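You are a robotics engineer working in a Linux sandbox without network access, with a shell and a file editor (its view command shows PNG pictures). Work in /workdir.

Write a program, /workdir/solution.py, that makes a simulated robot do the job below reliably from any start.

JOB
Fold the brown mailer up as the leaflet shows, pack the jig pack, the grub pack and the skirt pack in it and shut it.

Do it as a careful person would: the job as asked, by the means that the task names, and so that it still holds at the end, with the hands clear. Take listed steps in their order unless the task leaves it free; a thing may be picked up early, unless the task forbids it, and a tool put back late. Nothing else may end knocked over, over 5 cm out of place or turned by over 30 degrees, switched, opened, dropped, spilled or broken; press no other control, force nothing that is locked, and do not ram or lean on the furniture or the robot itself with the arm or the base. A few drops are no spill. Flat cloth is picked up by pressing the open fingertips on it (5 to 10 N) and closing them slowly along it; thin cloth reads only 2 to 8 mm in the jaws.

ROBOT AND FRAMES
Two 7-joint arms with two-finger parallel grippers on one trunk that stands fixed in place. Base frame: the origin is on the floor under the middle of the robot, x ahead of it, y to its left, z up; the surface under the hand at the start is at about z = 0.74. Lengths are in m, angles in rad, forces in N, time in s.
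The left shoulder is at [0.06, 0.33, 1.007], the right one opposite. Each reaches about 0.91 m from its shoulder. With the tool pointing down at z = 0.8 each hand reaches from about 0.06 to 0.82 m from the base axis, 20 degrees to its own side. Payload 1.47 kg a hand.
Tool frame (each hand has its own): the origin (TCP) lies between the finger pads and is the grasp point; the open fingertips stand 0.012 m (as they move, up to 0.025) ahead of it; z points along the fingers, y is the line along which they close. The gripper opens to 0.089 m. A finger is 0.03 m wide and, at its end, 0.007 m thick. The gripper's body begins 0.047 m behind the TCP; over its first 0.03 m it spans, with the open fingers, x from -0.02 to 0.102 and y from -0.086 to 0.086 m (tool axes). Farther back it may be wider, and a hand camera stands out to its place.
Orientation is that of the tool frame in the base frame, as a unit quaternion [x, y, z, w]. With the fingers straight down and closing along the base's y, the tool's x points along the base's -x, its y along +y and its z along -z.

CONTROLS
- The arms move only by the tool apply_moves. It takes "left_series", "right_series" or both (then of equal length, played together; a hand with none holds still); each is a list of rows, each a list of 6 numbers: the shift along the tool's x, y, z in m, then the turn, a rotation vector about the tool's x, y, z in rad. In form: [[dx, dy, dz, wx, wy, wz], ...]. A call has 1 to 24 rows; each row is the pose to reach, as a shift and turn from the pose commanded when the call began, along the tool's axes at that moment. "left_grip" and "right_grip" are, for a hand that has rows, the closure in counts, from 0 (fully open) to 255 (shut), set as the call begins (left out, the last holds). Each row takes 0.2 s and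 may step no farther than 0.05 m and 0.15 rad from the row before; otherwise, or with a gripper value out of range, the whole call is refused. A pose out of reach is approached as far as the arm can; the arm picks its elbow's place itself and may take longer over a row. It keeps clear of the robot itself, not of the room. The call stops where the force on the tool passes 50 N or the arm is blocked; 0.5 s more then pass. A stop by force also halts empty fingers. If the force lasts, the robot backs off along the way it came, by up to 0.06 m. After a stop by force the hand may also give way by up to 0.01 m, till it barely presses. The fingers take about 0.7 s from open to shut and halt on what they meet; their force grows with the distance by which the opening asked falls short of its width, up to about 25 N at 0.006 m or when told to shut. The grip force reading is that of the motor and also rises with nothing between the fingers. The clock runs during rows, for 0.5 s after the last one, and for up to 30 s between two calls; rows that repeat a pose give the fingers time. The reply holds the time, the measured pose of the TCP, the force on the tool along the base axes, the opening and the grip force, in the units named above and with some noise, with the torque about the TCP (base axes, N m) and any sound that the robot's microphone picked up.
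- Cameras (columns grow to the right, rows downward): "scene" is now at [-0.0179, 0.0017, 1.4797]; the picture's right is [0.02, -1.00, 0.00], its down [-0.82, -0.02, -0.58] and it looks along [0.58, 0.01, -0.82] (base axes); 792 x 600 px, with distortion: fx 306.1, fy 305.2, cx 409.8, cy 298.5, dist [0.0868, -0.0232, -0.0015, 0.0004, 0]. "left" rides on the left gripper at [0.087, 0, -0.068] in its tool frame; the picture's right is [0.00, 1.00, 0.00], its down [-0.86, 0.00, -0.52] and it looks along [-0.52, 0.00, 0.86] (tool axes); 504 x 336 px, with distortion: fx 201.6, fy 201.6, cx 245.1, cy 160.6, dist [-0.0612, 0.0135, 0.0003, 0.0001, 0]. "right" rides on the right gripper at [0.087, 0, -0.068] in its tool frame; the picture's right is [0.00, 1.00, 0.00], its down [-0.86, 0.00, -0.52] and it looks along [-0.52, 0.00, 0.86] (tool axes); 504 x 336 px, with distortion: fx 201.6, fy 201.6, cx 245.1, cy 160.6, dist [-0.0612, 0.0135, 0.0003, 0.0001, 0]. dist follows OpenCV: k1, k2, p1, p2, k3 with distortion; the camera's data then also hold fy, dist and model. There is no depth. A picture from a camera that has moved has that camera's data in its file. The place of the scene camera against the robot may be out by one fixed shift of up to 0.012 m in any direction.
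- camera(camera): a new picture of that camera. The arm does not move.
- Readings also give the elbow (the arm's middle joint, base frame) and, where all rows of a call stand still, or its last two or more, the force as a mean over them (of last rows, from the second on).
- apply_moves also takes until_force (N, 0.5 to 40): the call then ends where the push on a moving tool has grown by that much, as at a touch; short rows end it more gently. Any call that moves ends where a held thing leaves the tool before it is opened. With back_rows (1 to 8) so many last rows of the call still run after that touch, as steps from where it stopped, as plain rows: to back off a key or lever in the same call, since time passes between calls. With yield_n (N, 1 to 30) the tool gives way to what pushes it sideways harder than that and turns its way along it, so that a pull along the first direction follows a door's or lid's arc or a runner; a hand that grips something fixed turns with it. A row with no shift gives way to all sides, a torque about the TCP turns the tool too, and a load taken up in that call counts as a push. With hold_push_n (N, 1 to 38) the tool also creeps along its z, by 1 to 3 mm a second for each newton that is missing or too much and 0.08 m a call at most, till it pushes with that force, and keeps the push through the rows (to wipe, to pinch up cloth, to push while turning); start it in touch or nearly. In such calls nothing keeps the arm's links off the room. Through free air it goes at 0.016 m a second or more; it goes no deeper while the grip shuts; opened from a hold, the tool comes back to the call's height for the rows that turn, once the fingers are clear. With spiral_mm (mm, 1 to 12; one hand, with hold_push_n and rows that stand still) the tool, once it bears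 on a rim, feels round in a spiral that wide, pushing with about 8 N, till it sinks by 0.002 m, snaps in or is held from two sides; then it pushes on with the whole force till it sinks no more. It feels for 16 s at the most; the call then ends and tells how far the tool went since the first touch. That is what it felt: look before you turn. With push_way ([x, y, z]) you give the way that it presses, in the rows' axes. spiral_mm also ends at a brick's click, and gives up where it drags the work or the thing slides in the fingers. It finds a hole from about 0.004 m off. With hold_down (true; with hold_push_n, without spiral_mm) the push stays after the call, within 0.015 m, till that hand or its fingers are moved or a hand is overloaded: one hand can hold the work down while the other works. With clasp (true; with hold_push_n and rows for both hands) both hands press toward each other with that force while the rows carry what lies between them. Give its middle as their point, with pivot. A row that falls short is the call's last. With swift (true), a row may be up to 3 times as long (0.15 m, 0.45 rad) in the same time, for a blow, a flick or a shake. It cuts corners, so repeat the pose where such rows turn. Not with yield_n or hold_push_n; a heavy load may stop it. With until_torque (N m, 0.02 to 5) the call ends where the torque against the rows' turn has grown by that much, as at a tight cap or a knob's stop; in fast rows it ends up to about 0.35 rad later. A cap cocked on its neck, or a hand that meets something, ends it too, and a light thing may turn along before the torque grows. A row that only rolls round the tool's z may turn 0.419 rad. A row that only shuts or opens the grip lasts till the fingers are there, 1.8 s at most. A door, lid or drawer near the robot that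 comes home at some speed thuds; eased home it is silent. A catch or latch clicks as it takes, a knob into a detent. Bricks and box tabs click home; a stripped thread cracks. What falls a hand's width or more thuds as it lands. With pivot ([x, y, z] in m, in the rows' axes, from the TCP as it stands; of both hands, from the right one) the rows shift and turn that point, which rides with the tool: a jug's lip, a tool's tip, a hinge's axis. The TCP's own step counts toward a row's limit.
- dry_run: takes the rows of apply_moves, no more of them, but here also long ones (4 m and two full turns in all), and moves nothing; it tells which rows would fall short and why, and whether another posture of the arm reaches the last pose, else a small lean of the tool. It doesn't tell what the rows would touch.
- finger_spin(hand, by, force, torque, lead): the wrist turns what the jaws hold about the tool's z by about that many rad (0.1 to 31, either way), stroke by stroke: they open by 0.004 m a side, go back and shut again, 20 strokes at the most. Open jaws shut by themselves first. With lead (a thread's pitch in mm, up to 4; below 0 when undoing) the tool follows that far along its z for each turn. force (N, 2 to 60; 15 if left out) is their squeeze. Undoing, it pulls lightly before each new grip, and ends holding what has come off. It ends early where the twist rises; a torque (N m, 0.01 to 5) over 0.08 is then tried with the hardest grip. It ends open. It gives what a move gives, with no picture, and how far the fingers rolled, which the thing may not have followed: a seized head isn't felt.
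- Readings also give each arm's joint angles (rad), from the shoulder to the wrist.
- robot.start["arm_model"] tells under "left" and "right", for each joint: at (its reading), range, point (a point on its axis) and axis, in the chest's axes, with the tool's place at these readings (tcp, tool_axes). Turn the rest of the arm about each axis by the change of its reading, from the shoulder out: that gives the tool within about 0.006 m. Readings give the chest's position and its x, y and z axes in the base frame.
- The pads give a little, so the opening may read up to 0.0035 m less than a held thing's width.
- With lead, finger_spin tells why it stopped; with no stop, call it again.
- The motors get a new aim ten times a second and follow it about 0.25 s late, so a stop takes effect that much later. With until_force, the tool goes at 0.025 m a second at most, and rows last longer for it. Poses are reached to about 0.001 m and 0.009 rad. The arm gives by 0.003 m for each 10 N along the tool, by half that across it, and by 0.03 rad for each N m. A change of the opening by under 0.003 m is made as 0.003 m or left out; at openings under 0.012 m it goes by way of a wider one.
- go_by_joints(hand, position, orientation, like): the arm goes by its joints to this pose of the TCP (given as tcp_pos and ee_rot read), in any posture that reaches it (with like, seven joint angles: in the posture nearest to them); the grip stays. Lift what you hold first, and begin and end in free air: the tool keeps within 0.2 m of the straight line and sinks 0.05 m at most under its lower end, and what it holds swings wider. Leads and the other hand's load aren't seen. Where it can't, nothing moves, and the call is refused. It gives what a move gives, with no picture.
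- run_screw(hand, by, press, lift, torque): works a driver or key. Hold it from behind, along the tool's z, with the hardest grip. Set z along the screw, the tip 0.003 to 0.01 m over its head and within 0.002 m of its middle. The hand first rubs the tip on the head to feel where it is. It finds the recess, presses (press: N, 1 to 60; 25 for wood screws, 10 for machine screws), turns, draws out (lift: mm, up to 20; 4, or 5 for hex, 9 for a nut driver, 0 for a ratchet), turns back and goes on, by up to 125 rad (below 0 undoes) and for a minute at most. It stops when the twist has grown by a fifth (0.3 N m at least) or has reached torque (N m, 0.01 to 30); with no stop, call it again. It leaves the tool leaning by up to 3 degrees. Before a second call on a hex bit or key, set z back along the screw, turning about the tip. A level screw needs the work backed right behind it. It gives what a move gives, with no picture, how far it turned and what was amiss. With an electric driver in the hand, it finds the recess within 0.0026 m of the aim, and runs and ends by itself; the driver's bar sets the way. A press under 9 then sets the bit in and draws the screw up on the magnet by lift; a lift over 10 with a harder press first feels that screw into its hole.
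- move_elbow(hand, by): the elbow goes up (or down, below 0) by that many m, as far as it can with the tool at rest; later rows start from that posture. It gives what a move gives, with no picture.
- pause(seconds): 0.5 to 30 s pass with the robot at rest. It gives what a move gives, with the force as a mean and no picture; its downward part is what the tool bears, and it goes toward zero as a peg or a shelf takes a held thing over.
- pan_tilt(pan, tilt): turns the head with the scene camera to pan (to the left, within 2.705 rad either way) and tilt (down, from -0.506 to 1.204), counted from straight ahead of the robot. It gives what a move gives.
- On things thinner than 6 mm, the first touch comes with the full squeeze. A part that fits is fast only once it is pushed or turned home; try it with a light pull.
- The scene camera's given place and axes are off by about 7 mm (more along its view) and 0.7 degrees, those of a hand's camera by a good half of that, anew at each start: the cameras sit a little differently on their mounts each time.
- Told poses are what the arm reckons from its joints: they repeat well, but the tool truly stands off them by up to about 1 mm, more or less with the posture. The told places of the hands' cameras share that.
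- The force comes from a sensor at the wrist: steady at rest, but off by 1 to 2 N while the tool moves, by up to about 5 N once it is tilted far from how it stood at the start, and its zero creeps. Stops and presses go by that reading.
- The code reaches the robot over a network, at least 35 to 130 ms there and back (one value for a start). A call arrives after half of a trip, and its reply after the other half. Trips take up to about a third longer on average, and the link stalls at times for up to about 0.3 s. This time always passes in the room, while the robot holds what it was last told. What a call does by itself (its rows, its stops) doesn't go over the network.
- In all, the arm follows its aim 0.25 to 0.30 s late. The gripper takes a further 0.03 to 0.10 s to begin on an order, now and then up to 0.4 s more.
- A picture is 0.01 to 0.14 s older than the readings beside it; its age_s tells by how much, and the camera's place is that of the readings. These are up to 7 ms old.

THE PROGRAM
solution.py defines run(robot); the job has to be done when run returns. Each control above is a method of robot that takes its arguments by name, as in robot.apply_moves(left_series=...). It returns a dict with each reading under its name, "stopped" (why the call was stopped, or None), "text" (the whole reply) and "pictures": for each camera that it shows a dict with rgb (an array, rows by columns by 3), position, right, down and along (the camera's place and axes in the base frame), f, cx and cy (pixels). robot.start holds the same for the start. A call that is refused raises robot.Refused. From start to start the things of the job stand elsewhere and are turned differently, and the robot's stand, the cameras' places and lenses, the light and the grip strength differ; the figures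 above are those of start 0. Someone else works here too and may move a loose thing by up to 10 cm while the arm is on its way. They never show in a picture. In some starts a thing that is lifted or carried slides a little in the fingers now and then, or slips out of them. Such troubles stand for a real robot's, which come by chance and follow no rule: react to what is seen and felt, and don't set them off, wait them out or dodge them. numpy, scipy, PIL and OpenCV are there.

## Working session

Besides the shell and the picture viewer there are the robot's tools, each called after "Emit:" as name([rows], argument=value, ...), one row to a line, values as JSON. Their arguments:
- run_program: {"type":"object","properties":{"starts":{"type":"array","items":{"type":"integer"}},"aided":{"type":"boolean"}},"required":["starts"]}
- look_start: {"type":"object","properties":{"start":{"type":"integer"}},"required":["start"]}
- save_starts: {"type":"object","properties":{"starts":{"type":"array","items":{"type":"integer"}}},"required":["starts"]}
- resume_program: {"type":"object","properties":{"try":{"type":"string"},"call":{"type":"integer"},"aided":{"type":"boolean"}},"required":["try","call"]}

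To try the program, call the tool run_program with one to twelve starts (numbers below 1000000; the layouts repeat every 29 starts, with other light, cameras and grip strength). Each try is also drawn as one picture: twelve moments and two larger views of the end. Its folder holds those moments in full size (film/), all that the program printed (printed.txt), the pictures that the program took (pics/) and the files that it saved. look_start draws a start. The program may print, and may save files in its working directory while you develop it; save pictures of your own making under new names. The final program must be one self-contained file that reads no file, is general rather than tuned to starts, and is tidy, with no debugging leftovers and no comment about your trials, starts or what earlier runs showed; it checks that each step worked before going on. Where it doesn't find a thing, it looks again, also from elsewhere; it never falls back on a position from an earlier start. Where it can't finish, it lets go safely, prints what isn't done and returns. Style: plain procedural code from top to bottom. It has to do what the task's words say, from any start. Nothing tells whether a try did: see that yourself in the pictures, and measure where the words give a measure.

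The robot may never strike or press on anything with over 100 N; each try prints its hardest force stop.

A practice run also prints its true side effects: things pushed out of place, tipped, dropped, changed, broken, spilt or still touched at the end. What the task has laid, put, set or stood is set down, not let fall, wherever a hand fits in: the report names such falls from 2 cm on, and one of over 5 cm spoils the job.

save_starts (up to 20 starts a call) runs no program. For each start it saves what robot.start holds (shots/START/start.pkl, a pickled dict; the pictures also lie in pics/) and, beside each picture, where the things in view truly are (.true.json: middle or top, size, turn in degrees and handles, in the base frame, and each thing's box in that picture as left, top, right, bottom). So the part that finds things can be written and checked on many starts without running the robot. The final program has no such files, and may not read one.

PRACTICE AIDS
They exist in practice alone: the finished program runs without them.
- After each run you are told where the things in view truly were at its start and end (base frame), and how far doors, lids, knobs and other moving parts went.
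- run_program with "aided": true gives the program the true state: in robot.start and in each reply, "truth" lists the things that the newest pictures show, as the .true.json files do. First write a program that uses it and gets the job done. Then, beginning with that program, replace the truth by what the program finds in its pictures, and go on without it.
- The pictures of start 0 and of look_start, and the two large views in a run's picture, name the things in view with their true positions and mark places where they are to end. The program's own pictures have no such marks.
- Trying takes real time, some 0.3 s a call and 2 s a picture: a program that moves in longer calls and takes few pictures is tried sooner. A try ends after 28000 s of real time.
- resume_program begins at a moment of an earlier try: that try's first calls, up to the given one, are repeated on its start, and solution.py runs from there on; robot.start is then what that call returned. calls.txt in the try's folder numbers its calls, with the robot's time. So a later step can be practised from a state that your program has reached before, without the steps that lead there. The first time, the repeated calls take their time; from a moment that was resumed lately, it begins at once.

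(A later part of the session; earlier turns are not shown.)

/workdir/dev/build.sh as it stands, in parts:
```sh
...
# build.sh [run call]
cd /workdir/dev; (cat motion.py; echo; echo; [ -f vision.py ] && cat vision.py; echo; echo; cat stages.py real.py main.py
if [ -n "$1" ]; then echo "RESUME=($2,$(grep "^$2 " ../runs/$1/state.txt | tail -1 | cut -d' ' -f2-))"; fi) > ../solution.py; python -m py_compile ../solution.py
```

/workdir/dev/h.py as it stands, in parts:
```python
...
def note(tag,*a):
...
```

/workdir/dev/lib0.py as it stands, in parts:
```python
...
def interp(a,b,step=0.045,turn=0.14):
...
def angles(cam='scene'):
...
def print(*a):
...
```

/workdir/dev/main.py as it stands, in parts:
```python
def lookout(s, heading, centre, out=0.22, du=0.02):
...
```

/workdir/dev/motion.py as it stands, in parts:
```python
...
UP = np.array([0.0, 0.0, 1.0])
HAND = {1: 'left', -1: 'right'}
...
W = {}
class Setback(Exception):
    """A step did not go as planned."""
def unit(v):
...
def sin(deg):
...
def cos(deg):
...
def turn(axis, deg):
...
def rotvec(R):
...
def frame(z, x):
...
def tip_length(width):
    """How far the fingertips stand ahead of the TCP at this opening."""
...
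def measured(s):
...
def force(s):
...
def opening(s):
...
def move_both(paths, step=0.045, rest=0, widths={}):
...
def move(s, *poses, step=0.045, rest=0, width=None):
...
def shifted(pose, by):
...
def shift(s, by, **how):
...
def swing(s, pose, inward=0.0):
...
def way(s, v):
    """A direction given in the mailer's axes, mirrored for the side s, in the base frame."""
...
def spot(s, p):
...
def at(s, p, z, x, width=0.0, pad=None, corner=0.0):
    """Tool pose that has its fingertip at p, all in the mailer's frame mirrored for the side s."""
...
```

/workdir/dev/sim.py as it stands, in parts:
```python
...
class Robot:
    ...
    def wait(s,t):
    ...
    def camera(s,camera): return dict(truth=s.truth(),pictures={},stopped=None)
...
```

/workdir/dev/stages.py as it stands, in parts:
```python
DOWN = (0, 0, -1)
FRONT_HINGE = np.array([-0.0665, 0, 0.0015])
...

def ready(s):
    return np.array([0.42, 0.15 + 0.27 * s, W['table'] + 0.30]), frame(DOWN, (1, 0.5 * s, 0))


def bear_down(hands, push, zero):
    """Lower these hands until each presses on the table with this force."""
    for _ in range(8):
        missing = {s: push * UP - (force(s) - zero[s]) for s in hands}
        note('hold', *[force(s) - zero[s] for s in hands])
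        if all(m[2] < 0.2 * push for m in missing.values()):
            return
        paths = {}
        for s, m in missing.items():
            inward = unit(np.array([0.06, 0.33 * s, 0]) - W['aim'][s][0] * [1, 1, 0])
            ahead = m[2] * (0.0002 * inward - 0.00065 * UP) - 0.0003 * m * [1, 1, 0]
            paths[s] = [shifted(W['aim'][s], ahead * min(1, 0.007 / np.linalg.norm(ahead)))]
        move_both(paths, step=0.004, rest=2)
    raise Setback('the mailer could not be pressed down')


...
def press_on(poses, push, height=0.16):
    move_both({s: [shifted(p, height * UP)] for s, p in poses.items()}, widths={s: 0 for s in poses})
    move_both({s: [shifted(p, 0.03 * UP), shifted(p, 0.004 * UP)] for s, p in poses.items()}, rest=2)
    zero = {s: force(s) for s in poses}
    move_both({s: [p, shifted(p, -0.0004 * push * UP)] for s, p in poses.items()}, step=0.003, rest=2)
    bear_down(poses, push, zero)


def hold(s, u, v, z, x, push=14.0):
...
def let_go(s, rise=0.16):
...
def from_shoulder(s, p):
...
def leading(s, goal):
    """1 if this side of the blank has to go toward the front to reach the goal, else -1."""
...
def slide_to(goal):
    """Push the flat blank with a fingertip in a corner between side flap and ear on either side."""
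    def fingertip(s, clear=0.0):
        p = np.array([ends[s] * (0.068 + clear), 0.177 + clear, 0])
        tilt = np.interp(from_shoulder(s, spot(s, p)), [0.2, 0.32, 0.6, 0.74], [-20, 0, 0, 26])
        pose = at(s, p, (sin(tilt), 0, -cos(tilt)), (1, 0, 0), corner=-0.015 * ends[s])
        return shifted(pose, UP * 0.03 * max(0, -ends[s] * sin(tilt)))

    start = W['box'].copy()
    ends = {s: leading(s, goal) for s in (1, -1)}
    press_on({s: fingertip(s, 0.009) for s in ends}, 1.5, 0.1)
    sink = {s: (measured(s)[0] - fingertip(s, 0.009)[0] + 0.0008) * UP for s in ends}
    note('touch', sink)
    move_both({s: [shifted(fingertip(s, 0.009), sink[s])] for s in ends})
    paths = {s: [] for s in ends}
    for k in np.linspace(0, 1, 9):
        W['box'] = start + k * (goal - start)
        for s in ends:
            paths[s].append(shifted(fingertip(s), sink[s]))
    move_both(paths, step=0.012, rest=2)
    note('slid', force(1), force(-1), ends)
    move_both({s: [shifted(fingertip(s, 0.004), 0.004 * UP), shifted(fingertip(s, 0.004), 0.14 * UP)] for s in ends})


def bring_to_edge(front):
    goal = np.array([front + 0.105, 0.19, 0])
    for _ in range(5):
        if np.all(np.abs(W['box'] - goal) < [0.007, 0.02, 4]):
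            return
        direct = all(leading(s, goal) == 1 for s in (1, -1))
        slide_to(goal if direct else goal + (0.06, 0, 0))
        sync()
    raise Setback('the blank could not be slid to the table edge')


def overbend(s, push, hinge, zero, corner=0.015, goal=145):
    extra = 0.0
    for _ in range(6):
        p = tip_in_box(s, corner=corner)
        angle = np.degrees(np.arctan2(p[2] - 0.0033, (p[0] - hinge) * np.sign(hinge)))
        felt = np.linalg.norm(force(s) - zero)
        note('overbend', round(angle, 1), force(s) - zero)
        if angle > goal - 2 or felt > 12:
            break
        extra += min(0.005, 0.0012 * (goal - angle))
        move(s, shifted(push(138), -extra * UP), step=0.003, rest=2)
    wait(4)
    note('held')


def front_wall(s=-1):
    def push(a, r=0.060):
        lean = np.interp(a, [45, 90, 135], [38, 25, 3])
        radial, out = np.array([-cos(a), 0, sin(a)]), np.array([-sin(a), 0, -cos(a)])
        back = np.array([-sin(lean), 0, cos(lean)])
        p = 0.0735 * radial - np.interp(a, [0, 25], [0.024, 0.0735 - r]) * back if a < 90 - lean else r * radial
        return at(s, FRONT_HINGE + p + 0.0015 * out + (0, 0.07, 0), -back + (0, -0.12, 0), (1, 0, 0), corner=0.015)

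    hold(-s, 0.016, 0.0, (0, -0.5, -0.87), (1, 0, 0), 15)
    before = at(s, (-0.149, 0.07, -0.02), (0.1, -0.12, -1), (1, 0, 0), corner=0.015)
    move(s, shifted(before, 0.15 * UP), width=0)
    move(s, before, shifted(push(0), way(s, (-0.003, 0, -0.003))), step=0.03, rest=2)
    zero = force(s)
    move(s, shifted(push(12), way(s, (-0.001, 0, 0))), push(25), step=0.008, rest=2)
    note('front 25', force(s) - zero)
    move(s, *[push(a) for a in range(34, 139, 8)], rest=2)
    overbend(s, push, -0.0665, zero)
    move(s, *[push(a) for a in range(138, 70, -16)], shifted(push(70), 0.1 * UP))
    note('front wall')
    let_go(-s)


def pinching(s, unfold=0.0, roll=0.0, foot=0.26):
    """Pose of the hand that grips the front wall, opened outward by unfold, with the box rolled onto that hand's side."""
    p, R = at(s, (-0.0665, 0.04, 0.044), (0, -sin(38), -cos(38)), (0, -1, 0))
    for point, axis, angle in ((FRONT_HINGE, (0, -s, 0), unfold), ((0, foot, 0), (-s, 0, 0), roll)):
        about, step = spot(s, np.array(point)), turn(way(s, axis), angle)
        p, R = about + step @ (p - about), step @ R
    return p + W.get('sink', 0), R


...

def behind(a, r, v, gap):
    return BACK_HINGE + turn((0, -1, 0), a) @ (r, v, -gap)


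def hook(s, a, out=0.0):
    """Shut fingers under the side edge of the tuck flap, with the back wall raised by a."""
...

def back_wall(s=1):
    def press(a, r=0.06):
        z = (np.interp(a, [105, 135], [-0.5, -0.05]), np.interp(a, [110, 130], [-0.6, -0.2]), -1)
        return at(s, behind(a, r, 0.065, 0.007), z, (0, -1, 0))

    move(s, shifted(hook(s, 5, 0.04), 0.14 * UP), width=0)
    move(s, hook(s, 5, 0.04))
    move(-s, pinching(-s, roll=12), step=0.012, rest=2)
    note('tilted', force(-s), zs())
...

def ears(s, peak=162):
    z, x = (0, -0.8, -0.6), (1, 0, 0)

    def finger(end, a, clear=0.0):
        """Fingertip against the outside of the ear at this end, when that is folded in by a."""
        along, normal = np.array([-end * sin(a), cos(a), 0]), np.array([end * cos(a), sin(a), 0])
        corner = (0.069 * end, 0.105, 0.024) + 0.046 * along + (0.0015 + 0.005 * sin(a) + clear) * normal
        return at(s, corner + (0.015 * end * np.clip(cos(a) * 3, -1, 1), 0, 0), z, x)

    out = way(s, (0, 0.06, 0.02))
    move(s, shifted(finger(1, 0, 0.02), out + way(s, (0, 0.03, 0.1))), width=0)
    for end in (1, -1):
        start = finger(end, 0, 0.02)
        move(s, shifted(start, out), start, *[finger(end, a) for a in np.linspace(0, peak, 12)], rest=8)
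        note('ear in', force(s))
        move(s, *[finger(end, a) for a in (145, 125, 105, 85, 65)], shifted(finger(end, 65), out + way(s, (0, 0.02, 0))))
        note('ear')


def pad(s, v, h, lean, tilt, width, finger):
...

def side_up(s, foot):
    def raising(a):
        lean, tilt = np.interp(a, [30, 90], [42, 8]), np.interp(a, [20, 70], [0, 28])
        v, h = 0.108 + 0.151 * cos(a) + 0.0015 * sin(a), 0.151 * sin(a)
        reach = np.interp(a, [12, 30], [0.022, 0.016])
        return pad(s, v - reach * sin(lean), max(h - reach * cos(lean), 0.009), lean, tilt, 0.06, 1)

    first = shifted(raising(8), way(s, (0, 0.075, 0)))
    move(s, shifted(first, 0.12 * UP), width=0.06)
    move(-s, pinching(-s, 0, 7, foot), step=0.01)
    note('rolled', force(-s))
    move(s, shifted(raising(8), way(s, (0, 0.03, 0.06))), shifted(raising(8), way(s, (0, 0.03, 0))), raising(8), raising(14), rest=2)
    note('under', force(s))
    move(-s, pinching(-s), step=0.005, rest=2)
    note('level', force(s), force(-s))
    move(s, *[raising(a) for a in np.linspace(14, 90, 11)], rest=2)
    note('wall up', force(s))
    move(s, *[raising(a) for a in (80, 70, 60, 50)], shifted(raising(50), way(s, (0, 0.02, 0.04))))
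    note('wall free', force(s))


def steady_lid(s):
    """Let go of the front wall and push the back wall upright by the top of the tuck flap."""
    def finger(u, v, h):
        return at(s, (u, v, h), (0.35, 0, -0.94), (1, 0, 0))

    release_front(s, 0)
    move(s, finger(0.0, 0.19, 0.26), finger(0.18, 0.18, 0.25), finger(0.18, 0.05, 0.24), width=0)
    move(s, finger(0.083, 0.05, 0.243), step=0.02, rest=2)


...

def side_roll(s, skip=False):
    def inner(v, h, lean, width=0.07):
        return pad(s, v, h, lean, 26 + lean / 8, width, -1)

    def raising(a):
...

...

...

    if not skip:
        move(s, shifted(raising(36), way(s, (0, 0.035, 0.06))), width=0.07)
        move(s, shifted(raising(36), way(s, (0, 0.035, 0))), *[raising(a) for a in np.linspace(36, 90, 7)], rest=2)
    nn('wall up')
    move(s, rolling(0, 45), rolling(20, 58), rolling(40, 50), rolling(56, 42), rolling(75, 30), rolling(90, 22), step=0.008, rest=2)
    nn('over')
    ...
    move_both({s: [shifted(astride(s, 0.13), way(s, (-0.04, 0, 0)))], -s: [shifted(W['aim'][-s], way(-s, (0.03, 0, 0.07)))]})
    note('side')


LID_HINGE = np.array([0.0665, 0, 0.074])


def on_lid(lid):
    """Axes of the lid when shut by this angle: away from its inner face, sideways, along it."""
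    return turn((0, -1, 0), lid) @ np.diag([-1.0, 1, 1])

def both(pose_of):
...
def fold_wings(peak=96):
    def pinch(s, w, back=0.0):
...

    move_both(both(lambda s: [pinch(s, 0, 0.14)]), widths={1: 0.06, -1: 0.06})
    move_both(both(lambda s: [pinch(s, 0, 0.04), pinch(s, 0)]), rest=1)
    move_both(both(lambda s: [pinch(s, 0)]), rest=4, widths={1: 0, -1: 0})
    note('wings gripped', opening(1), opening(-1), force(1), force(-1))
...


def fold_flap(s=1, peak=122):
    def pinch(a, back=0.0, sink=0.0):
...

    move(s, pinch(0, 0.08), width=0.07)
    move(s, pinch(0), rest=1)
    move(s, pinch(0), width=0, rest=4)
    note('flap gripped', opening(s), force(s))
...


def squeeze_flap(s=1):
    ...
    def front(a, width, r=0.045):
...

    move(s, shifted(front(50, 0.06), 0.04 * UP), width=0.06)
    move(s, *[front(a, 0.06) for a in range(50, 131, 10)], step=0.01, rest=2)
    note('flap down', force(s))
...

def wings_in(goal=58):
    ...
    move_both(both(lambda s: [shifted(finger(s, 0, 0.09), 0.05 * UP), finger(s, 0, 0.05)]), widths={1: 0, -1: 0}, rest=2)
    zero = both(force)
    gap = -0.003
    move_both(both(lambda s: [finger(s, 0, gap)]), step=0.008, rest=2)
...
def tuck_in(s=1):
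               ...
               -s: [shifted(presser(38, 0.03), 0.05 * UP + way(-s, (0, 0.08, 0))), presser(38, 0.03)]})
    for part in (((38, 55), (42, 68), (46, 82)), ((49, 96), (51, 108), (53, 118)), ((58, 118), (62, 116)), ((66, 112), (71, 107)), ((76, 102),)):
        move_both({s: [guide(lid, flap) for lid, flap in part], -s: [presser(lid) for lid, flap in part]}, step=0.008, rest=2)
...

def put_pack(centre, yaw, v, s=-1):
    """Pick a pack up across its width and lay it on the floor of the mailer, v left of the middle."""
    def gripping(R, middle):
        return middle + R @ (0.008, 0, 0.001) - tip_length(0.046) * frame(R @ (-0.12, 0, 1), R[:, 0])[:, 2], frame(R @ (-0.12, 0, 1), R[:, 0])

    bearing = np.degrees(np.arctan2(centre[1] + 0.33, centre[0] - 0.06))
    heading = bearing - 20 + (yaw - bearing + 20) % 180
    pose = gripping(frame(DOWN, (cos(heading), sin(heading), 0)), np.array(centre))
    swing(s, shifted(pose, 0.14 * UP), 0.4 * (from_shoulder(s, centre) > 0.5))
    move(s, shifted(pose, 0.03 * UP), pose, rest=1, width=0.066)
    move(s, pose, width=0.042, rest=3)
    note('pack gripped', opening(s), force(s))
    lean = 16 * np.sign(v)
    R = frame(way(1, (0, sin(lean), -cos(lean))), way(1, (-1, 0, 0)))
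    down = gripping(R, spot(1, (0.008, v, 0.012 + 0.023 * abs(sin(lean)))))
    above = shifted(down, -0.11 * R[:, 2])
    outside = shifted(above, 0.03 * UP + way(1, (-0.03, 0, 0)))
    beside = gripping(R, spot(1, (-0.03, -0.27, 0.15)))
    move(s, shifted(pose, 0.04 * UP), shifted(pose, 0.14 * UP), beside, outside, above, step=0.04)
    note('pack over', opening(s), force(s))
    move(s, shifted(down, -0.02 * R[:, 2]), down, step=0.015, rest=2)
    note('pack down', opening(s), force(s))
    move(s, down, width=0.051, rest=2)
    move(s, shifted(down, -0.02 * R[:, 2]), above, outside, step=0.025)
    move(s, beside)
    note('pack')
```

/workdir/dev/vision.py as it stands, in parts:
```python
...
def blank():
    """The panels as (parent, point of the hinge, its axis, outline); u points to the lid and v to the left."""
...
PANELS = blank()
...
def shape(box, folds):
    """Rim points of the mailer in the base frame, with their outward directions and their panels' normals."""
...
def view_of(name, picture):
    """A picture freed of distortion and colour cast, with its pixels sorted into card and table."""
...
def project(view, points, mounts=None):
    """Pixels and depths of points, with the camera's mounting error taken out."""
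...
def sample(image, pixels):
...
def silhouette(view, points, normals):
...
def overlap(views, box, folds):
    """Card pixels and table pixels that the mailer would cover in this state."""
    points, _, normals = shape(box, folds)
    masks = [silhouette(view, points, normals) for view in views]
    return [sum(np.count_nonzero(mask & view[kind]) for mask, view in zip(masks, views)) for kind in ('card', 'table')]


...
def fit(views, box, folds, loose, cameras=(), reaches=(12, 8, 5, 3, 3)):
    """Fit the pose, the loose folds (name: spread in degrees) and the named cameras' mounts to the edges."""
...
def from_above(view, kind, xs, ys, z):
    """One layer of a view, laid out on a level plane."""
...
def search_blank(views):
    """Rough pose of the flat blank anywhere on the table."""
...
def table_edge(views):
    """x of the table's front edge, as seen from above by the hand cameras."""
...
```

```bash
cd /workdir/dev; cp stages.py stages_v2.py; python - <<'E'
s=open('vision.py').read()
s=s.replace('''    """Card pixels and table pixels that the mailer would cover in this state."""
    points, _, normals = shape(box, folds)
    masks = [silhouette(view, points, normals) for view in views]
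    return [sum(np.count_nonzero(mask & view[kind]) for mask, view in zip(masks, views)) for kind in ('card', 'table')]
''','''    """Areas of card and of table that the mailer would cover in the views, in this state."""
    points, _, normals = shape(box, folds)
    areas = np.zeros(2)
    for view in views:
        mask = silhouette(view, points, normals)
        pixel = np.linalg.norm(view['position'] - spot(1, 0.04 * UP)) / view['K'][0, 0]
        areas += [pixel ** 2 * np.count_nonzero(mask & view[kind]) for kind in ('card', 'table')]
    return areas


def match(views, box, folds):
    return overlap(views, box, folds) @ (1, -1)


def climb(views, box, folds):
    """Shift and turn the pose for as long as the mailer's silhouette matches clearly better."""
    best = match(views, box, folds)
    for step in (0.04, 0.02, 0.01):
        while True:
            score, pose = max((match(views, box + nudge, folds), tuple(box + nudge))
                              for nudge in np.vstack([np.eye(3), -np.eye(3)]) * step * (1, 1, 300))
            if score < best + 0.01 * abs(best) + 1e-5:
                break
            best, box = score, np.array(pose)
    return box
''')
s+='''

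def snapshots(names=('scene', 'left', 'right')):
    wait(0.5)
    views = [view_of(name, W['robot'].camera(camera=name)['pictures'][name]) for name in names]
    return [view for view in views if view]


def well_seen(views, box, folds, miss):
    card, table = overlap(views, box, folds)
    note('fit', len(miss), np.count_nonzero(np.abs(miss) < 1), round(table / max(card, 1e-9), 3))
    return table < 0.06 * card and np.count_nonzero(np.abs(miss) < 1) > max(50, 0.55 * len(miss))


def look(doubtful=()):
    """Measure the mailer's pose and folds; the doubtful ones may stand at any angle."""
    W['views'] = views = snapshots()
    folds = dict(W['folds'])
    box = climb(views, W['box'], folds)
    for name in 2 * list(doubtful):
        score, angle = max((match(views, box, {**folds, name: a}), a) for a in range(-10, 131, 10))
        if score > 1.015 * match(views, box, folds):
            folds[name] = angle
            box = climb(views, box, folds)
    loose = {name: 8 if name in doubtful else 3 for name in PANELS if name not in W['fixed']}
    box, folds, miss = fit(views, box, folds, loose)
    if not well_seen(views, box, folds, miss):
        raise Setback('the mailer could not be made out')
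    W['box'], W['folds'] = box, folds
    seen()


def check_unmoved():
    views = snapshots()
    box = climb(views, W['box'], W['folds'])
    note('unmoved', box - W['box'])
    if match(views, box, W['folds']) > 1.05 * match(views, W['box'], W['folds']):
        raise Setback('the mailer has moved')


def in_box(point):
    return turn(UP, -W['box'][2]) @ (point - spot(1, np.zeros(3)))


def pack_blobs(view, height):
    """Oblongs of a pack's size and colour as (misfit, middle, direction of the long side, is on the bare table)."""
    cell = 0.0015
    xs, ys = np.arange(0.15, 0.95, cell), np.arange(-0.6, 0.6, cell)
    mask = (from_above(view, 'pack', xs, ys, W['table'] + height) > 0.5).astype(np.uint8)
    mask = cv2.morphologyEx(mask, cv2.MORPH_CLOSE, cv2.getStructuringElement(cv2.MORPH_ELLIPSE, (9, 9)))
    for contour in cv2.findContours(mask, cv2.RETR_EXTERNAL, cv2.CHAIN_APPROX_SIMPLE)[0]:
        corners = cv2.boxPoints(cv2.minAreaRect(contour))[:, ::-1] * cell + (xs[0], ys[0])
        short, long = sorted(np.diff(corners[:3], axis=0), key=np.linalg.norm)
        size = np.array([np.linalg.norm(long), np.linalg.norm(short)])
        if np.all((size > (0.075, 0.034)) & (size < (0.122, 0.072))) and cv2.contourArea(cv2.convexHull(contour)) * cell ** 2 > 0.8 * size.prod():
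            middle = np.r_[corners.mean(0), W['table'] + height]
            beside = [middle + np.r_[0.034 * side * unit(short) + k * long, 0] for side in (1, -1) for k in (-0.3, 0, 0.3)]
            bare = sample(view['table'], project(view, np.array([beside]))[0]).mean() > 0.6
            yield np.abs(size - (0.095, 0.046)).sum(), middle, np.degrees(np.arctan2(long[1], long[0])), bare


def find_pack(views, name):
    """Middle and direction of a pack that lies on the order board, on the table or in the mailer; None if unseen."""
    found = []
    for view in views:
        red, green, blue = view['smooth'].transpose(2, 0, 1)
        view['pack'] = {'jig': (red > 1.43 * green) & (blue < 0.54 * green), 'grub': (red < 0.78 * green) & (blue < 0.68 * green),
                        'skirt': (red < 0.82 * green) & (blue > 1.33 * green)}[name] & (red + green + blue > 30)
        for height in (0.008, 0.011, 0.020):
            for misfit, middle, yaw, bare in pack_blobs(view, height):
                if height == (0.011 if np.all(np.abs(in_box(middle)[:2]) < (0.066, 0.1)) else 0.008 if bare else 0.020):
                    found.append((misfit + 0.02 * np.linalg.norm(view['position'] - middle), middle, yaw))
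    return min(found, key=lambda entry: entry[0])[1:] if found else None
'''
open('vision.py','w').write(s)

s=open('stages.py').read()
def sub(a,b,n=1):
    global s
    assert s.count(a)>=1,a
    s=s.replace(a,b)
def cut(start,end,new):
    global s
    i=s.index(start); j=s.index(end,i) if end else len(s); s=s[:i]+new+s[j:]
cut('def ready(s):','def bear_down','''def lookout(s, heading=None):
    heading = heading or 73 * s
    x = np.array([cos(heading), sin(heading), 0])
    return np.array([0.48 - 0.06 * (heading > 90), 0.17 + 0.22 * s, W['table'] + 0.32]), frame(-UP - 0.2 * x, x)


def stand_back():
    paths = {}
    for s in HAND:
        rise = max(0, W['table'] + 0.25 - W['aim'][s][0][2])
        paths[s] = [shifted(W['aim'][s], rise * UP), lookout(s)]
    move_both(paths, widths={s: 0.088 for s in HAND if s == 1 or not W['carrying']})
    for s in HAND:
        swing(s, lookout(s))


def back_off():
    """Loosen the fingers, unless they carry a pack, and draw each low hand back along them."""
    for s in HAND:
        p, R = measured(s)
        if p[2] < W['table'] + 0.28:
            loosen = 0.0015 < opening(s) < 0.05 and not (s == -1 and W['carrying'])
            move(s, (p, R), rest=2, width=opening(s) + 0.015 if loosen else None)
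            W['aim'][s] = measured(s)
            shift(s, -0.07 * R[:, 2], step=0.02)


def inspect(doubtful=()):
    stand_back()
    try:
        look(doubtful)
    except Setback:
        for s in HAND:
            swing(s, lookout(s, 135))
        look([name for name in PANELS if name not in W['fixed']])
        stand_back()


def survey():
    """Find the flat blank and the table's edge, and gauge the cameras' mounts on the blank."""
    for heading in (135, 110, 150):
        for s in HAND:
            swing(s, lookout(s, heading))
        views = snapshots(('left', 'right'))
        for s in HAND:
            swing(s, lookout(s))
        views += snapshots()
        W['mounts'] = {name: np.zeros(6) for name in W['mounts']}
        W['box'], _, miss = fit(views, search_blank(views), {}, {}, tuple(W['mounts']), (14, 12, 8, 5, 3, 3, 3))
        W['edge'] = table_edge([view for view in views if view['name'] != 'scene'])
        seen()
        if W['edge'] and np.median(np.abs(miss)) < 0.5 and all(well_seen([view], W['box'], {}, fit([view], W['box'], {}, {}, (), (3,))[2]) for view in views):
            return
    raise Setback('the blank or the edge of the table was not found')


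''')
sub('''widths={s: 0 for s in poses})
''','''widths={s: 0 for s in poses})
    check_unmoved()
''')
cut('def bring_to_edge','def overbend','''def bring_to_edge():
    goal = np.array([W['edge'] + np.interp(W['edge'], [0.25, 0.39], [0.109, 0.101]), 0.19, 0])
    for _ in range(6):
        if np.all(np.abs(W['box'] - goal) < [0.006, 0.02, 4]):
            return
        direct = all(leading(s, goal) == 1 for s in HAND)
        slide_to(goal if direct else goal + (0.06, 0, 0))
        inspect()
    raise Setback('the blank could not be slid to the table edge')


''')
sub("lean = np.interp(a, [45, 90, 135], [38, 25, 3])","lean = np.interp(a, [45, 90, 135], [np.interp(W['box'][0], [0.355, 0.4], [26, 38]), 25, 3])")
sub("    hold(-s, 0.016, 0.0,","    bring_to_edge()\n    hold(-s, 0.016, 0.0,")
cut('def pinching','def behind','''def tipped(s, pose, point, axis, angle):
    """A pose turned about a line that is given in the mailer's frame."""
    about, step = spot(s, np.array(point)), turn(way(s, axis), angle)
    return about + step @ (pose[0] - about), step @ pose[1]


def grip_front(s):
    upright = at(s, (-0.0665, 0.04, 0.044), (0, -sin(38), -cos(38)), (0, -1, 0))
    pose = tipped(s, upright, FRONT_HINGE, (0, -s, 0), np.clip(94 - W['folds']['front'], 0, 12))
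    move(s, shifted(pose, 0.14 * UP), width=0.05)
    check_unmoved()
    move(s, shifted(pose, 0.05 * UP), pose, rest=2)
    zero = force(s)
    move(s, pose, width=0, rest=3)
    note('gripped', force(s) - zero, opening(s))
    check_grip(s)
    move(s, upright, rest=2)
    bear_down([s], 3.0, {s: zero})


def check_grip(s):
    if not 0.0013 < opening(s) < 0.008:
        raise Setback('the front wall is not between the fingers')


def release_front(s):
    shift(s, 0.0015 * UP)
    shift(s, 0, width=0.05, rest=2)
    shift(s, 0.14 * UP)


def work_place(y, yaw=0):
    return np.array([np.clip(0.46, W['edge'] + 0.104, W['edge'] + 0.184), y, yaw])


def carry_to(s, goal):
    """Take the mailer by its front wall, draw it to the goal and keep hold of it there."""
    grip_front(s)
    p, R = W['aim'][s]
    start, centre, path = W['box'], spot(s, np.zeros(3)), []
    for k in np.linspace(0, 1, 7):
        W['box'], step = start + k * (goal - start), turn(UP, k * (goal[2] - start[2]))
        path.append((spot(s, 0.004 * UP) + step @ (p - centre), step @ R))
    move(s, *path, shifted(path[-1], -0.004 * UP), step=0.02)
    note('carried', force(s), opening(s))
    check_grip(s)
    W['folds']['front'] = 90
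    look()
    if np.any(np.abs(W['box'] - goal) > (0.012, 0.02, 4)):
        raise Setback('the mailer has slipped in the fingers')


def rolled(s, angle, foot):
    """Pose in which the hand on the front wall tips the mailer onto its own side, about a line foot from the middle."""
    return tipped(s, W['aim'][s], (0, foot, 0), (-s, 0, 0), angle)


''')
cut('def back_wall(s=1):','def ears','''def raise_back(s=1):
    """Tip the blank, get a finger under the tuck flap and lift the back wall for the first time."""
    carry_to(-s, work_place(0.17, 20))
    level = W['aim'][-s]
    move(s, shifted(hook(s, 5, 0.04), 0.14 * UP), width=0)
    move(s, hook(s, 5, 0.04))
    move(-s, rolled(-s, 12, 0.26), step=0.012, rest=2)
    note('tilted', force(-s))
    move(s, hook(s, 5), hook(s, 11), rest=2)
    move(-s, level, step=0.008, rest=2)
    note('level', force(s), force(-s))
    release_front(-s)
    hold(-s, 0.0, 0.05, (0.15, -0.5, -0.85), (0, 1, 0), 15)
    note('holding', force(s))
    move(s, *[hook(s, a) for a in np.linspace(20, 95, 11)], step=0.025, rest=4)
    note('back up', force(s), force(-s))
    move(s, *[hook(s, a) for a in range(87, 20, -9)], hook(s, 24, 0.06))
    note('back released')
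    let_go(-s)


def crease_back(s=1):
    def press(a, r=0.06):
        z = (np.interp(a, [105, 135], [-0.5, -0.05]), np.interp(a, [110, 130], [-0.6, -0.2]), -1)
        return at(s, behind(a, r, 0.065, 0.007), z, (0, -1, 0))

    if np.any(np.abs(W['box'] - work_place(0.17, 18)) > (0.025, 0.03, 8)):
        carry_to(-s, work_place(0.17, 20))
        release_front(-s)
        inspect()
    start = W['folds']['back'] - 9
    hold(-s, 0.0, 0.235, (0, -0.4, -0.92), (0, 1, 0))
    move(s, shifted(hook(s, start, 0.1), 0.06 * UP), width=0)
    move(s, hook(s, start, 0.06), hook(s, start), rest=2)
    zero = force(s)
    move(s, *[hook(s, a) for a in np.linspace(start, 105, 9)])
    note('back 105', force(s) - zero)
    move(s, press(110, 0.23), press(112, 0.15), press(117, 0.12), press(123, 0.09), press(129), press(135), press(138), step=0.02, rest=2)
    overbend(s, press, 0.0665, zero, 0.0)
    move(s, press(135), press(120), press(105), *[shifted(press(105), way(s, by)) for by in ((0.06, 0.02, 0), (0.08, 0.16, 0.05))], step=0.02)
    note('back wall')
    let_go(-s)


''')
sub('''    out = way(s, (0, 0.06, 0.02))
''','''    carry_to(-s, work_place(0.22 - 0.03 * s))
    out = way(s, (0, 0.06, 0.02))
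''')
sub('''        note('ear')
''','''        note('ear')
    release_front(-s)
''')
sub("def side_up(s, foot):","def side_up(s):")
sub("    move(-s, pinching(-s, 0, 7, foot), step=0.01)\n","    level = W['aim'][-s]\n    move(-s, rolled(-s, 7, 0.1095 if HAND[-s] + ' wall' in W['fixed'] else 0.26), step=0.01)\n")
sub("move(-s, pinching(-s), step=0.005, rest=2)","move(-s, level, step=0.005, rest=2)")
sub("release_front(s, 0)","release_front(s)")
sub("def side_roll(s, skip=False):","def side_roll(s):")
sub('''    if not skip:
        move(s, shifted(raising(36), way(s, (0, 0.035, 0.06))), width=0.07)
        move(s, shifted(raising(36), way(s, (0, 0.035, 0))), *[raising(a) for a in np.linspace(36, 90, 7)], rest=2)
''','''    move(s, shifted(raising(36), way(s, (0, 0.035, 0.06))), width=0.07)
    move(s, shifted(raising(36), way(s, (0, 0.035, 0))), *[raising(a) for a in np.linspace(36, 90, 7)], rest=2)
''')
sub('''    note('side')
''','''    note('side')


def side_wall(s):
    carry_to(-s, work_place(0.2 - 0.05 * s))
    if W['folds'][HAND[s] + ' wall'] < 28:
        side_up(s)
    side_roll(s)
''')
sub('''widths={1: 0.06, -1: 0.06})
''','''widths={1: 0.06, -1: 0.06})
    check_unmoved()
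''')
sub('''    move(s, pinch(0, 0.08), width=0.07)
''','''    move(s, pinch(0, 0.08), width=0.07)
    check_unmoved()
''')
sub('''    move(s, shifted(front(50, 0.06), 0.04 * UP), width=0.06)
''','''    move(s, shifted(front(50, 0.06), 0.06 * UP), width=0.06)
    check_unmoved()
''')
sub('''    zero = both(force)
''','''    check_unmoved()
    zero = both(force)
''')
sub('''    for part in (((38''','''    check_unmoved()
    for part in (((38''')
cut('def put_pack',None,'''def gripping(R, middle):
    """Tool pose for a pack with this middle and these axes (x along it, z down)."""
    tool = frame(R @ (-0.12, 0, 1), R[:, 0])
    return middle + R @ (0.008, 0, 0.001) - tip_length(0.046) * tool[:, 2], tool


def over_slot(v):
    """Poses on the way to a place on the mailer's floor, v left of its middle: beside, before, above and at it."""
    lean = 16 * np.sign(v)
    R = frame(way(1, (0, sin(lean), -cos(lean))), way(1, (-1, 0, 0)))
    down = gripping(R, spot(1, (0.008, v, 0.012 + 0.023 * abs(sin(lean)))))
    above = shifted(down, -0.11 * R[:, 2])
    return gripping(R, spot(1, (-0.03, -0.27, 0.15))), shifted(above, way(1, (-0.03, 0, 0.03))), above, down


def seek_pack(name):
    found = find_pack(W['views'], name)
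    for x, y in ((0.42, -0.2), (0.55, -0.2), (0.42, 0.0), (0.42, 0.17)):
        if found is None:
            move(-1, (np.array([x, y, W['table'] + 0.32]), frame(DOWN, (-1, 1, 0))))
            found = find_pack(snapshots(('scene', 'right')), name)
    if found is None:
        raise Setback(f'the {name} pack was not found')
    return found


def pick_pack(name, s=-1):
    middle, yaw = seek_pack(name)
    for _ in range(4):
        bearing = np.degrees(np.arctan2(middle[1] + 0.33, middle[0] - 0.06))
        heading = bearing - 20 + (yaw - bearing + 20) % 180
        pose = gripping(frame(DOWN, (cos(heading), sin(heading), 0)), middle)
        hover = shifted(pose, 0.14 * UP)
        if np.linalg.norm(hover[0] - W['aim'][s][0]) < 0.02 and np.linalg.norm(rotvec(hover[1].T @ W['aim'][s][1])) < 0.2:
            break
        swing(s, hover, 0.4 * (from_shoulder(s, middle) > 0.5))
        W['views'] = snapshots(('right',))
        middle, yaw = seek_pack(name)
        note('pack seen', middle, round(yaw, 1))
    else:
        raise Setback(f'the {name} pack does not stay in one place')
    move(s, hover, shifted(pose, 0.03 * UP), pose, rest=1, width=0.066)
    move(s, pose, width=0.04, rest=3)
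    note('pack gripped', opening(s), force(s))
    W['carrying'] = pose
    check_pack()
    move(s, shifted(pose, 0.04 * UP), hover, step=0.03)


def check_pack(s=-1):
    if not 0.043 < opening(s) < 0.05:
        W['carrying'] = None
        raise Setback('no pack is between the fingers')


def put_pack(name, v, s=-1):
    """Pick a pack up across its width and lay it on the floor of the mailer, v left of the middle."""
    if not W['carrying']:
        pick_pack(name)
    beside, before, above, down = over_slot(v)
    move(s, beside, before, step=0.04)
    note('pack over', opening(s), force(s))
    check_pack()
    check_unmoved()
    near = shifted(down, 0.18 * (above[0] - down[0]))
    move(s, above, near, down, step=0.015, rest=2)
    note('pack down', opening(s), force(s))
    move(s, down, width=0.051, rest=2)
    W['carrying'] = None
    move(s, near, above, before, step=0.025)
    W['packs'][name] = find_pack(snapshots(('right',)), name)
    note('pack', W['packs'][name])
    move(s, beside)


def stowed(name):
    """Whether the pack lies flat on the mailer's floor, clear of where the wings and the tuck flap come down."""
    if not W['packs'].get(name):
        return False
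    middle, yaw = W['packs'][name]
    u, v, _ = in_box(middle)
    along, across = abs(cos(yaw - W['box'][2])), abs(sin(yaw - W['box'][2]))
    return u - 0.0475 * along - 0.023 * across > -0.052 and u < 0.03 and abs(v) + 0.0475 * across + 0.023 * along < 0.093


def shut_lid():
    if W['folds']['lid'] < 30:
        wings_in()
        W['folds'].update({'lid': 40, 'left wing': 88, 'right wing': 88})
        inspect(['lid'])
    tuck_in()


def persist(what, step, outcome, done=None):
    """Repeat a step until a look confirms it; outcome gives folds as (angle expected, least that will do)."""
    for _ in range(4):
        try:
            step()
            W['folds'].update({name: angles[0] for name, angles in outcome.items()})
            finished = True
        except (Setback, W['robot'].Refused) as trouble:
            print(f'Trying again to {what}: {trouble}')
            note('TROUBLE', trouble)
            finished = False
            back_off()
        inspect(list(outcome))
        if (finished or not done) and all(W['folds'][name] > angles[1] for name, angles in outcome.items()) and (not done or done()):
            note('DONE', what)
            return
        note('NOT DONE', what)
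    raise Setback(f'could not {what}')


def fold_ears(s):
    persist(f'fold the {HAND[s]} ears in', lambda: ears(s), {HAND[s] + ' front ear': (91, 65), HAND[s] + ' back ear': (87, 65)})


def fold_side(s):
    side = HAND[s]
    persist(f'fold the {side} side wall', lambda: side_wall(s), {side + ' wall': (90, 80), side + ' top': (83, 60), side + ' inner': (97, 75)})
    firm = {'front': 90, 'back': 90, side + ' wall': 90, side + ' top': 83, side + ' inner': 97, side + ' front ear': 90, side + ' back ear': 90}
    W['folds'].update(firm)
    W['fixed'] += [name for name in firm if side in name or s == 1]


def fold_up():
    persist('fold the front wall', front_wall, {'front': (85, 72)})
    persist('raise the back wall', raise_back, {'back': (36, 24)})
    persist('fold the back wall', crease_back, {'back': (84, 70)})
    fold_ears(1)
    fold_ears(-1)
    fold_side(-1)
    fold_side(1)


def fill():
    for name, v in (('jig', 0.056), ('grub', -0.056), ('skirt', 0)):
        persist(f'pack the {name} pack', lambda: put_pack(name, v), {}, lambda: stowed(name))


def shut():
    persist('fold the wings of the lid', fold_wings, {'left wing': (50, 30), 'right wing': (50, 30)})
    persist('fold the tuck flap', fold_flap, {'flap': (54, 40)})
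    persist('crease the tuck flap', squeeze_flap, {'flap': (100, 80)})
    persist('shut the lid', shut_lid, {'lid': (90, 85), 'flap': (98, 80), 'left wing': (89, 80), 'right wing': (89, 80)})
''')
s=s.replace('for s in (1, -1)','for s in HAND')
open('stages.py','w').write(s)
E
cat > start.py <<'E'


def begin(robot):
    W.update(robot=robot, reply=robot.start, arms=robot.start['arm_model'], chest=np.array(robot.start['chest position']), table=0.74,
             heard='', tint={}, mounts={name: np.zeros(6) for name in ('scene', 'left', 'right')},
             folds={name: 0.0 for name in PANELS}, fixed=['floor'], packs={}, carrying=None)
    W['aim'] = both(measured)
E
grep -n "def \|^[A-Z]" stages.py | tr '\n' ' '; sed -n 135,239p sim.py | cut -c1-220
```

```text
1:DOWN = (0, 0, -1) 2:FRONT_HINGE = np.array([-0.0665, 0, 0.0015]) 3:BACK_HINGE = np.array([0.0665, 0, 0.0015]) 6:def lookout(s, heading=None): 12:def stand_back(): 22:def back_off(): 33:def inspect(doubtful=()): 44:def survey(): 62:def bear_down(hands, push, zero): 78:def touching(s, u, v, z, x): 84:def press_on(poses, push, height=0.16): 93:def hold(s, u, v, z, x, push=14.0): 98:def let_go(s, rise=0.16): 104:def from_shoulder(s, p): 108:def leading(s, goal): 118:def slide_to(goal): 120:    def fingertip(s, clear=0.0): 142:def bring_to_edge(): 153:def overbend(s, push, hinge, zero, corner=0.015, goal=145): 168:def front_wall(s=-1): 169:    def push(a, r=0.060): 191:def tipped(s, pose, point, axis, angle): 197:def grip_front(s): 211:def check_grip(s): 216:def release_front(s): 222:def work_place(y, yaw=0): 226:def carry_to(s, goal): 243:def rolled(s, angle, foot): 248:def behind(a, r, v, gap): 252:def hook(s, a, out=0.0): 260:def raise_back(s=1): 281:def crease_back(s=1): 282:    def press(a, r=0.06): 304:def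 ears(s, peak=162): 307:    def finger(end, a, clear=0.0): 325:def pad(s, v, h, lean, tilt, width, finger): 332:def side_up(s): 333:    def raising(a): 354:def steady_lid(s): 356:    def finger(u, v, h): 364:def astride(s, h): 369:def side_roll(s): 370:    def inner(v, h, lean, width=0.07): 373:    def raising(a): 376:    def rolling(top, lean, r=0.035): 381:    def nn(*a): note(*a, force(s), err(s), opening(s)) 421:def side_wall(s): 428:LID_HINGE = np.array([0.0665, 0, 0.074]) 431:def on_lid(lid): 436:def both(pose_of): 440:def fold_wings(peak=96): 441:    def pinch(s, w, back=0.0): 459:def fold_flap(s=1, peak=122): 460:    def pinch(a, back=0.0, sink=0.0): 478:def squeeze_flap(s=1): 480:    def front(a, width, r=0.045): 499:def wings_in(goal=58): 500:    def finger(s, lid, gap=0.0, sink=0.0): 524:def tuck_in(s=1): 525:    def guide(lid, flap, clear=0.0): 530:    def presser(lid, clear=0.0): 550:def gripping(R, middle): 556:def over_slot(v): 565:def seek_pack(name): 576:def pick_pack(name, s=-1): 599:def check_pack(s=-1): 605:def put_pack(name, v, s=-1): 625:def stowed(name): 635:def shut_lid(): 643:def persist(what, step, outcome, done=None): 663:def fold_ears(s): 667:def fold_side(s): 675:def fold_up(): 685:def fill(): 690:def shut():         s.n+=1
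        if s.n%4==0:
            if s.pairs is None:
                N=[m.geom(g).name for g in range(m.ngeom)]; A=[g for g,n in enumerate(N) if re.search(r' (body|box|camera|bracket|wrist|knuckle|elbow|link)$',n)]
                s.pairs=np.array([(a,b) for a in A for b in range(m.ngeom) if m.geom_contype[b]==1 or (m.geom_contype[a]==2 and m.geom_contype[b]==4)])
            a,b=s.pairs.T; k=np.linalg.norm(d.geom_xpos[a]-d.geom_xpos[b],axis=1)<m.geom_rbound[a]+m.geom_rbound[b]+0.008
            for a,b in s.pairs[k]:
                x=mujoco.mj_geomDistance(m,d,a,b,0.008,None)
                if 0<x<0.008:
                    k=tuple(sorted((s.gn[a],s.gn[b])))
                    if -x>s.seen.get(k,-1): s.seen[k]=-x
        if s.film and d.time>=s.tfilm: s.tfilm=d.time+s.film; s.snap()
    def touched(s):
        o=', '.join(('%s|%s %.0fN'%(k[0],k[1],v) if v>0 else '%s|%s ~%.0fmm'%(k[0],k[1],-v*1000)) for k,v in s.seen.items() if not re.search(r' tip',' '.join(k)) or v>(s.loud if any(re.search('base|table|inner wall' if s
    def pose(s,h): b=s.d.body(h); return b.xpos.copy(),b.xmat.reshape(3,3).copy()
    def truth(s):
        d=s.d; out=[]
        for n,b in (('brown mailer','base'),('jig pack',)*2,('grub pack',)*2,('skirt pack',)*2,('order board',)*2):
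            R=d.body(b).xmat.reshape(3,3); out.append(dict(name=n,centre=[round(float(x),4) for x in d.body(b).xpos],yaw=round(float(np.degrees(np.arctan2(R[1,0],R[0,0])))-90*(b=='base'),1),tilt=round(float(np.degrees(np
        return out+[dict(name='brown mailer '+n,now=round(float(np.degrees(d.qpos[a])),1)) for n,a in zip(s.names,s.qa)]
    def reply(s,stop=None,mean=None):
        r=dict(stopped=stop,text='',time_s=round(s.d.time,1),truth=s.truth(),pictures={})
        for h in s.cmd:
            p,R=s.pose(h); r[h+'_tcp_pos']=p; r[h+'_ee_rot']=Rot.from_matrix(R).as_quat(); r[h+'_ft_force']=s.F[h][:3].round(2); r[h+'_ft_torque']=s.F[h][3:].round(3)
            r[h+'_width']=round(max(0,q2w(s.d.joint(h+'1d').qpos[0])),4); r[h+'_grasp_force']=0; r[h+'_joint angles']=[0]*7
            if mean: r[h+'_mean force']=s.F[h][:3].round(2)
        return r
    def wait(s,t):
        for i in range(int(t/0.02)): s.tick({})
    def run(s,rows,until=None,limit=50):
        F0={h:s.F[h][:3].copy() for h in s.cmd}; prev={h:(s.cmd[h][0],Rot.from_matrix(s.cmd[h][1])) for h in rows}
        for i in range(len(next(iter(rows.values())))):
            L=max(np.linalg.norm(rows[h][i][0]-prev[h][0]) for h in rows)
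            n=10 if not until else max(10,int(L/0.025/0.02))
            rv={h:(rows[h][i][1]*prev[h][1].inv()).as_rotvec() for h in rows}
            if s.check:
                for h in rows: s.check(h,rows[h][i][0],rows[h][i][1].as_matrix())
            for k in range(1,n+1):
                t={h:(prev[h][0]+(rows[h][i][0]-prev[h][0])*k/n,Rot.from_rotvec(rv[h]*k/n)*prev[h][1]) for h in rows}; s.tick(t)
                why=None
                for h in s.cmd:
                    if np.linalg.norm(s.F[h][:3])>limit: why='stopped in row %d (%s hand): the force on the tool passed its limit'%(i+1,h)
                    if until and h in rows and np.linalg.norm(s.F[h][:3]-F0[h])>until: why='stopped in row %d (%s hand): until_force'%(i+1,h)
                if why:
                    for h in s.cmd: s.cmd[h]=s.pose(h)
                    s.wait(0.5); return why
            prev={h:rows[h][i] for h in rows}
        for h in rows: s.cmd[h]=(prev[h][0],prev[h][1].as_matrix())
    def apply_moves(s,left_series=None,right_series=None,left_grip=None,right_grip=None,until_force=None,**kw):
        assert not kw,kw
        rows={}; still=False
        for h,ser,g in(('left',left_series,left_grip),('right',right_series,right_grip)):
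            if ser is None: continue
            ser=np.array(ser); assert 1<=len(ser)<=24
            st=np.vstack([np.zeros(6),ser]); R=Rot.from_rotvec(st[:,3:]); dr=(R[:-1].inv()*R[1:]).as_rotvec()
            roll=np.hypot(dr[:,0],dr[:,1])<1e-3
            if np.linalg.norm(np.diff(st[:,:3],axis=0),axis=1).max()>0.05 or (np.linalg.norm(dr,axis=1)>np.where(roll,0.419,0.15)).any(): raise Refused('step too long')
            p,R=s.cmd[h]; rows[h]=[(p+R@r[:3],Rot.from_matrix(R)*Rot.from_rotvec(r[3:])) for r in ser]
            if g is not None: s.grip[h]=g
            still=len(ser)>1 and np.allclose(ser[-1],ser[-2])
        why=s.run(rows,until_force); s.wait(0.6)
        return s.reply(why,still)
    def go_by_joints(s,hand,position,orientation,like=None):
        p0,R0=s.cmd[hand][0],Rot.from_matrix(s.cmd[hand][1]); rv=(Rot.from_quat(orientation)*R0.inv()).as_rotvec(); c=s.check; s.check=None
        why=s.run({hand:[(p0+(np.array(position)-p0)*k/10,Rot.from_rotvec(rv*k/10)*R0) for k in range(1,11)]}); s.wait(0.6); s.check=c
        if c: c(hand,s.cmd[hand][0],s.cmd[hand][1],True)
        return s.reply(why)
    def pause(s,seconds): s.wait(seconds); return s.reply(None,True)
    def camera(s,camera): return dict(truth=s.truth(),pictures={},stopped=None)
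    def render(s,az,el,dist=0.55,W=320,H=240,at=None,fov=0.42):
        m,d=s.m,s.d; at=d.body('base').xpos+[0,0,0.05] if at is None else np.array(at)
        az,el=np.radians([az,el]); z=np.array([np.cos(az)*np.cos(el),np.sin(az)*np.cos(el),-np.sin(el)]); x=np.array([np.sin(az),-np.cos(az),0]); y=np.cross(z,x); o=at-dist*z
        if not hasattr(s,'hulls'):
            from scipy.spatial import ConvexHull
            s.hulls=[]
                ty=m.geom_type[g]; z_=m.geom_size[g]
                if ty==6: V=np.array([[i,j,k] for i in(-1,1) for j in(-1,1) for k in(-1,1)])*z_
                elif ty==7: i=m.geom_dataid[g]; V=m.mesh_vert[m.mesh_vertadr[i]:m.mesh_vertadr[i]+m.mesh_vertnum[i]].astype(float)
                else: V=np.array([[z_[0]*np.cos(t),z_[0]*np.sin(t),k*z_[1]] for t in np.arange(8)*np.pi/4 for k in(-1,1)])
                h=ConvexHull(V); fs={}
                for e,t in zip(h.equations,h.simplices): fs.setdefault(tuple(e.round(4)),set()).update(t)
                s.hulls.append([(np.array(e[:3]),V[list(t)]) for e,t in fs.items()])
        f=W/2/fov; im=np.full((H,W,3),0.6); Z=np.zeros((H,W)); G=np.full((H,W),-1); M=np.array([x,y,z]); A,B=np.meshgrid((np.arange(W)-W/2)/f,(np.arange(H)-H/2)/f)
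            R=M@d.geom_xmat[g].reshape(3,3); t=M@(d.geom_xpos[g]-o)
            for n,V in s.hulls[g]:
                P=V@R.T+t; N=R@n; c=N@P[0]
                if c>=0: continue
                if P[:,2].min()<0.02:
                    if g>0 or n[2]<0.9: continue
                    w=(N[0]*A+N[1]*B+N[2])/c; Q=np.stack([A,B,A*0+1],-1)/np.maximum(w,1e-6)[...,None]; Q=(Q-t)@R; k=(w>0)&(np.abs(Q[...,:2])<m.geom_size[0,:2]).all(-1); im[k]=m.geom_rgba[0,:3]; Z[k]=w[k]; G[k]=0; continu
                q=P[:,:2]/P[:,2:]*f+[W/2,H/2]; x0,y0=np.clip(np.floor(q.min(0)).astype(int),0,[W,H]); x1,y1=np.clip(np.ceil(q.max(0)).astype(int)+1,0,[W,H])
                if x1<=x0 or y1<=y0: continue
                k=np.zeros((y1-y0,x1-x0),np.uint8); cv2.fillConvexPoly(k,cv2.convexHull(((q-[x0,y0])*16).astype(np.int32)),1,shift=4); sl=np.s_[y0:y1,x0:x1]
                w=np.clip((N[0]*A[sl]+N[1]*B[sl]+N[2])/c,1/P[:,2].max(),1/P[:,2].min()); k=(k>0)&(w>Z[sl])
                Z[sl][k]=w[k]; G[sl][k]=g; im[sl][k]=m.geom_rgba[g,:3]*(0.5+0.3*abs(N[2])+0.35*abs((M.T@N)@[0.3,0.5,0.8]))
        e=np.zeros((H,W),bool); e[1:]|=G[1:]!=G[:-1]; e[:,1:]|=G[:,1:]!=G[:,:-1]; im[e]*=0.6
        return (np.clip(im,0,1)*255).astype(np.uint8)
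    def snap(s,tag=''):
        for v in s.view or [dict(az=20,el=25)]:
            im=s.render(**v); cv2.putText(im,'%.1f %s'%(s.d.time,tag),(3,14),0,0.45,(255,255,0)); s.frames.append(im)
    def sheet(s,f,cols=5):
        F=s.frames+[np.zeros_like(s.frames[0])]*(-len(s.frames)%cols)
        cv2.imwrite(f,np.vstack([np.hstack(F[i:i+cols]) for i in range(0,len(F),cols)])[:,:,::-1]); s.frames=[]
```

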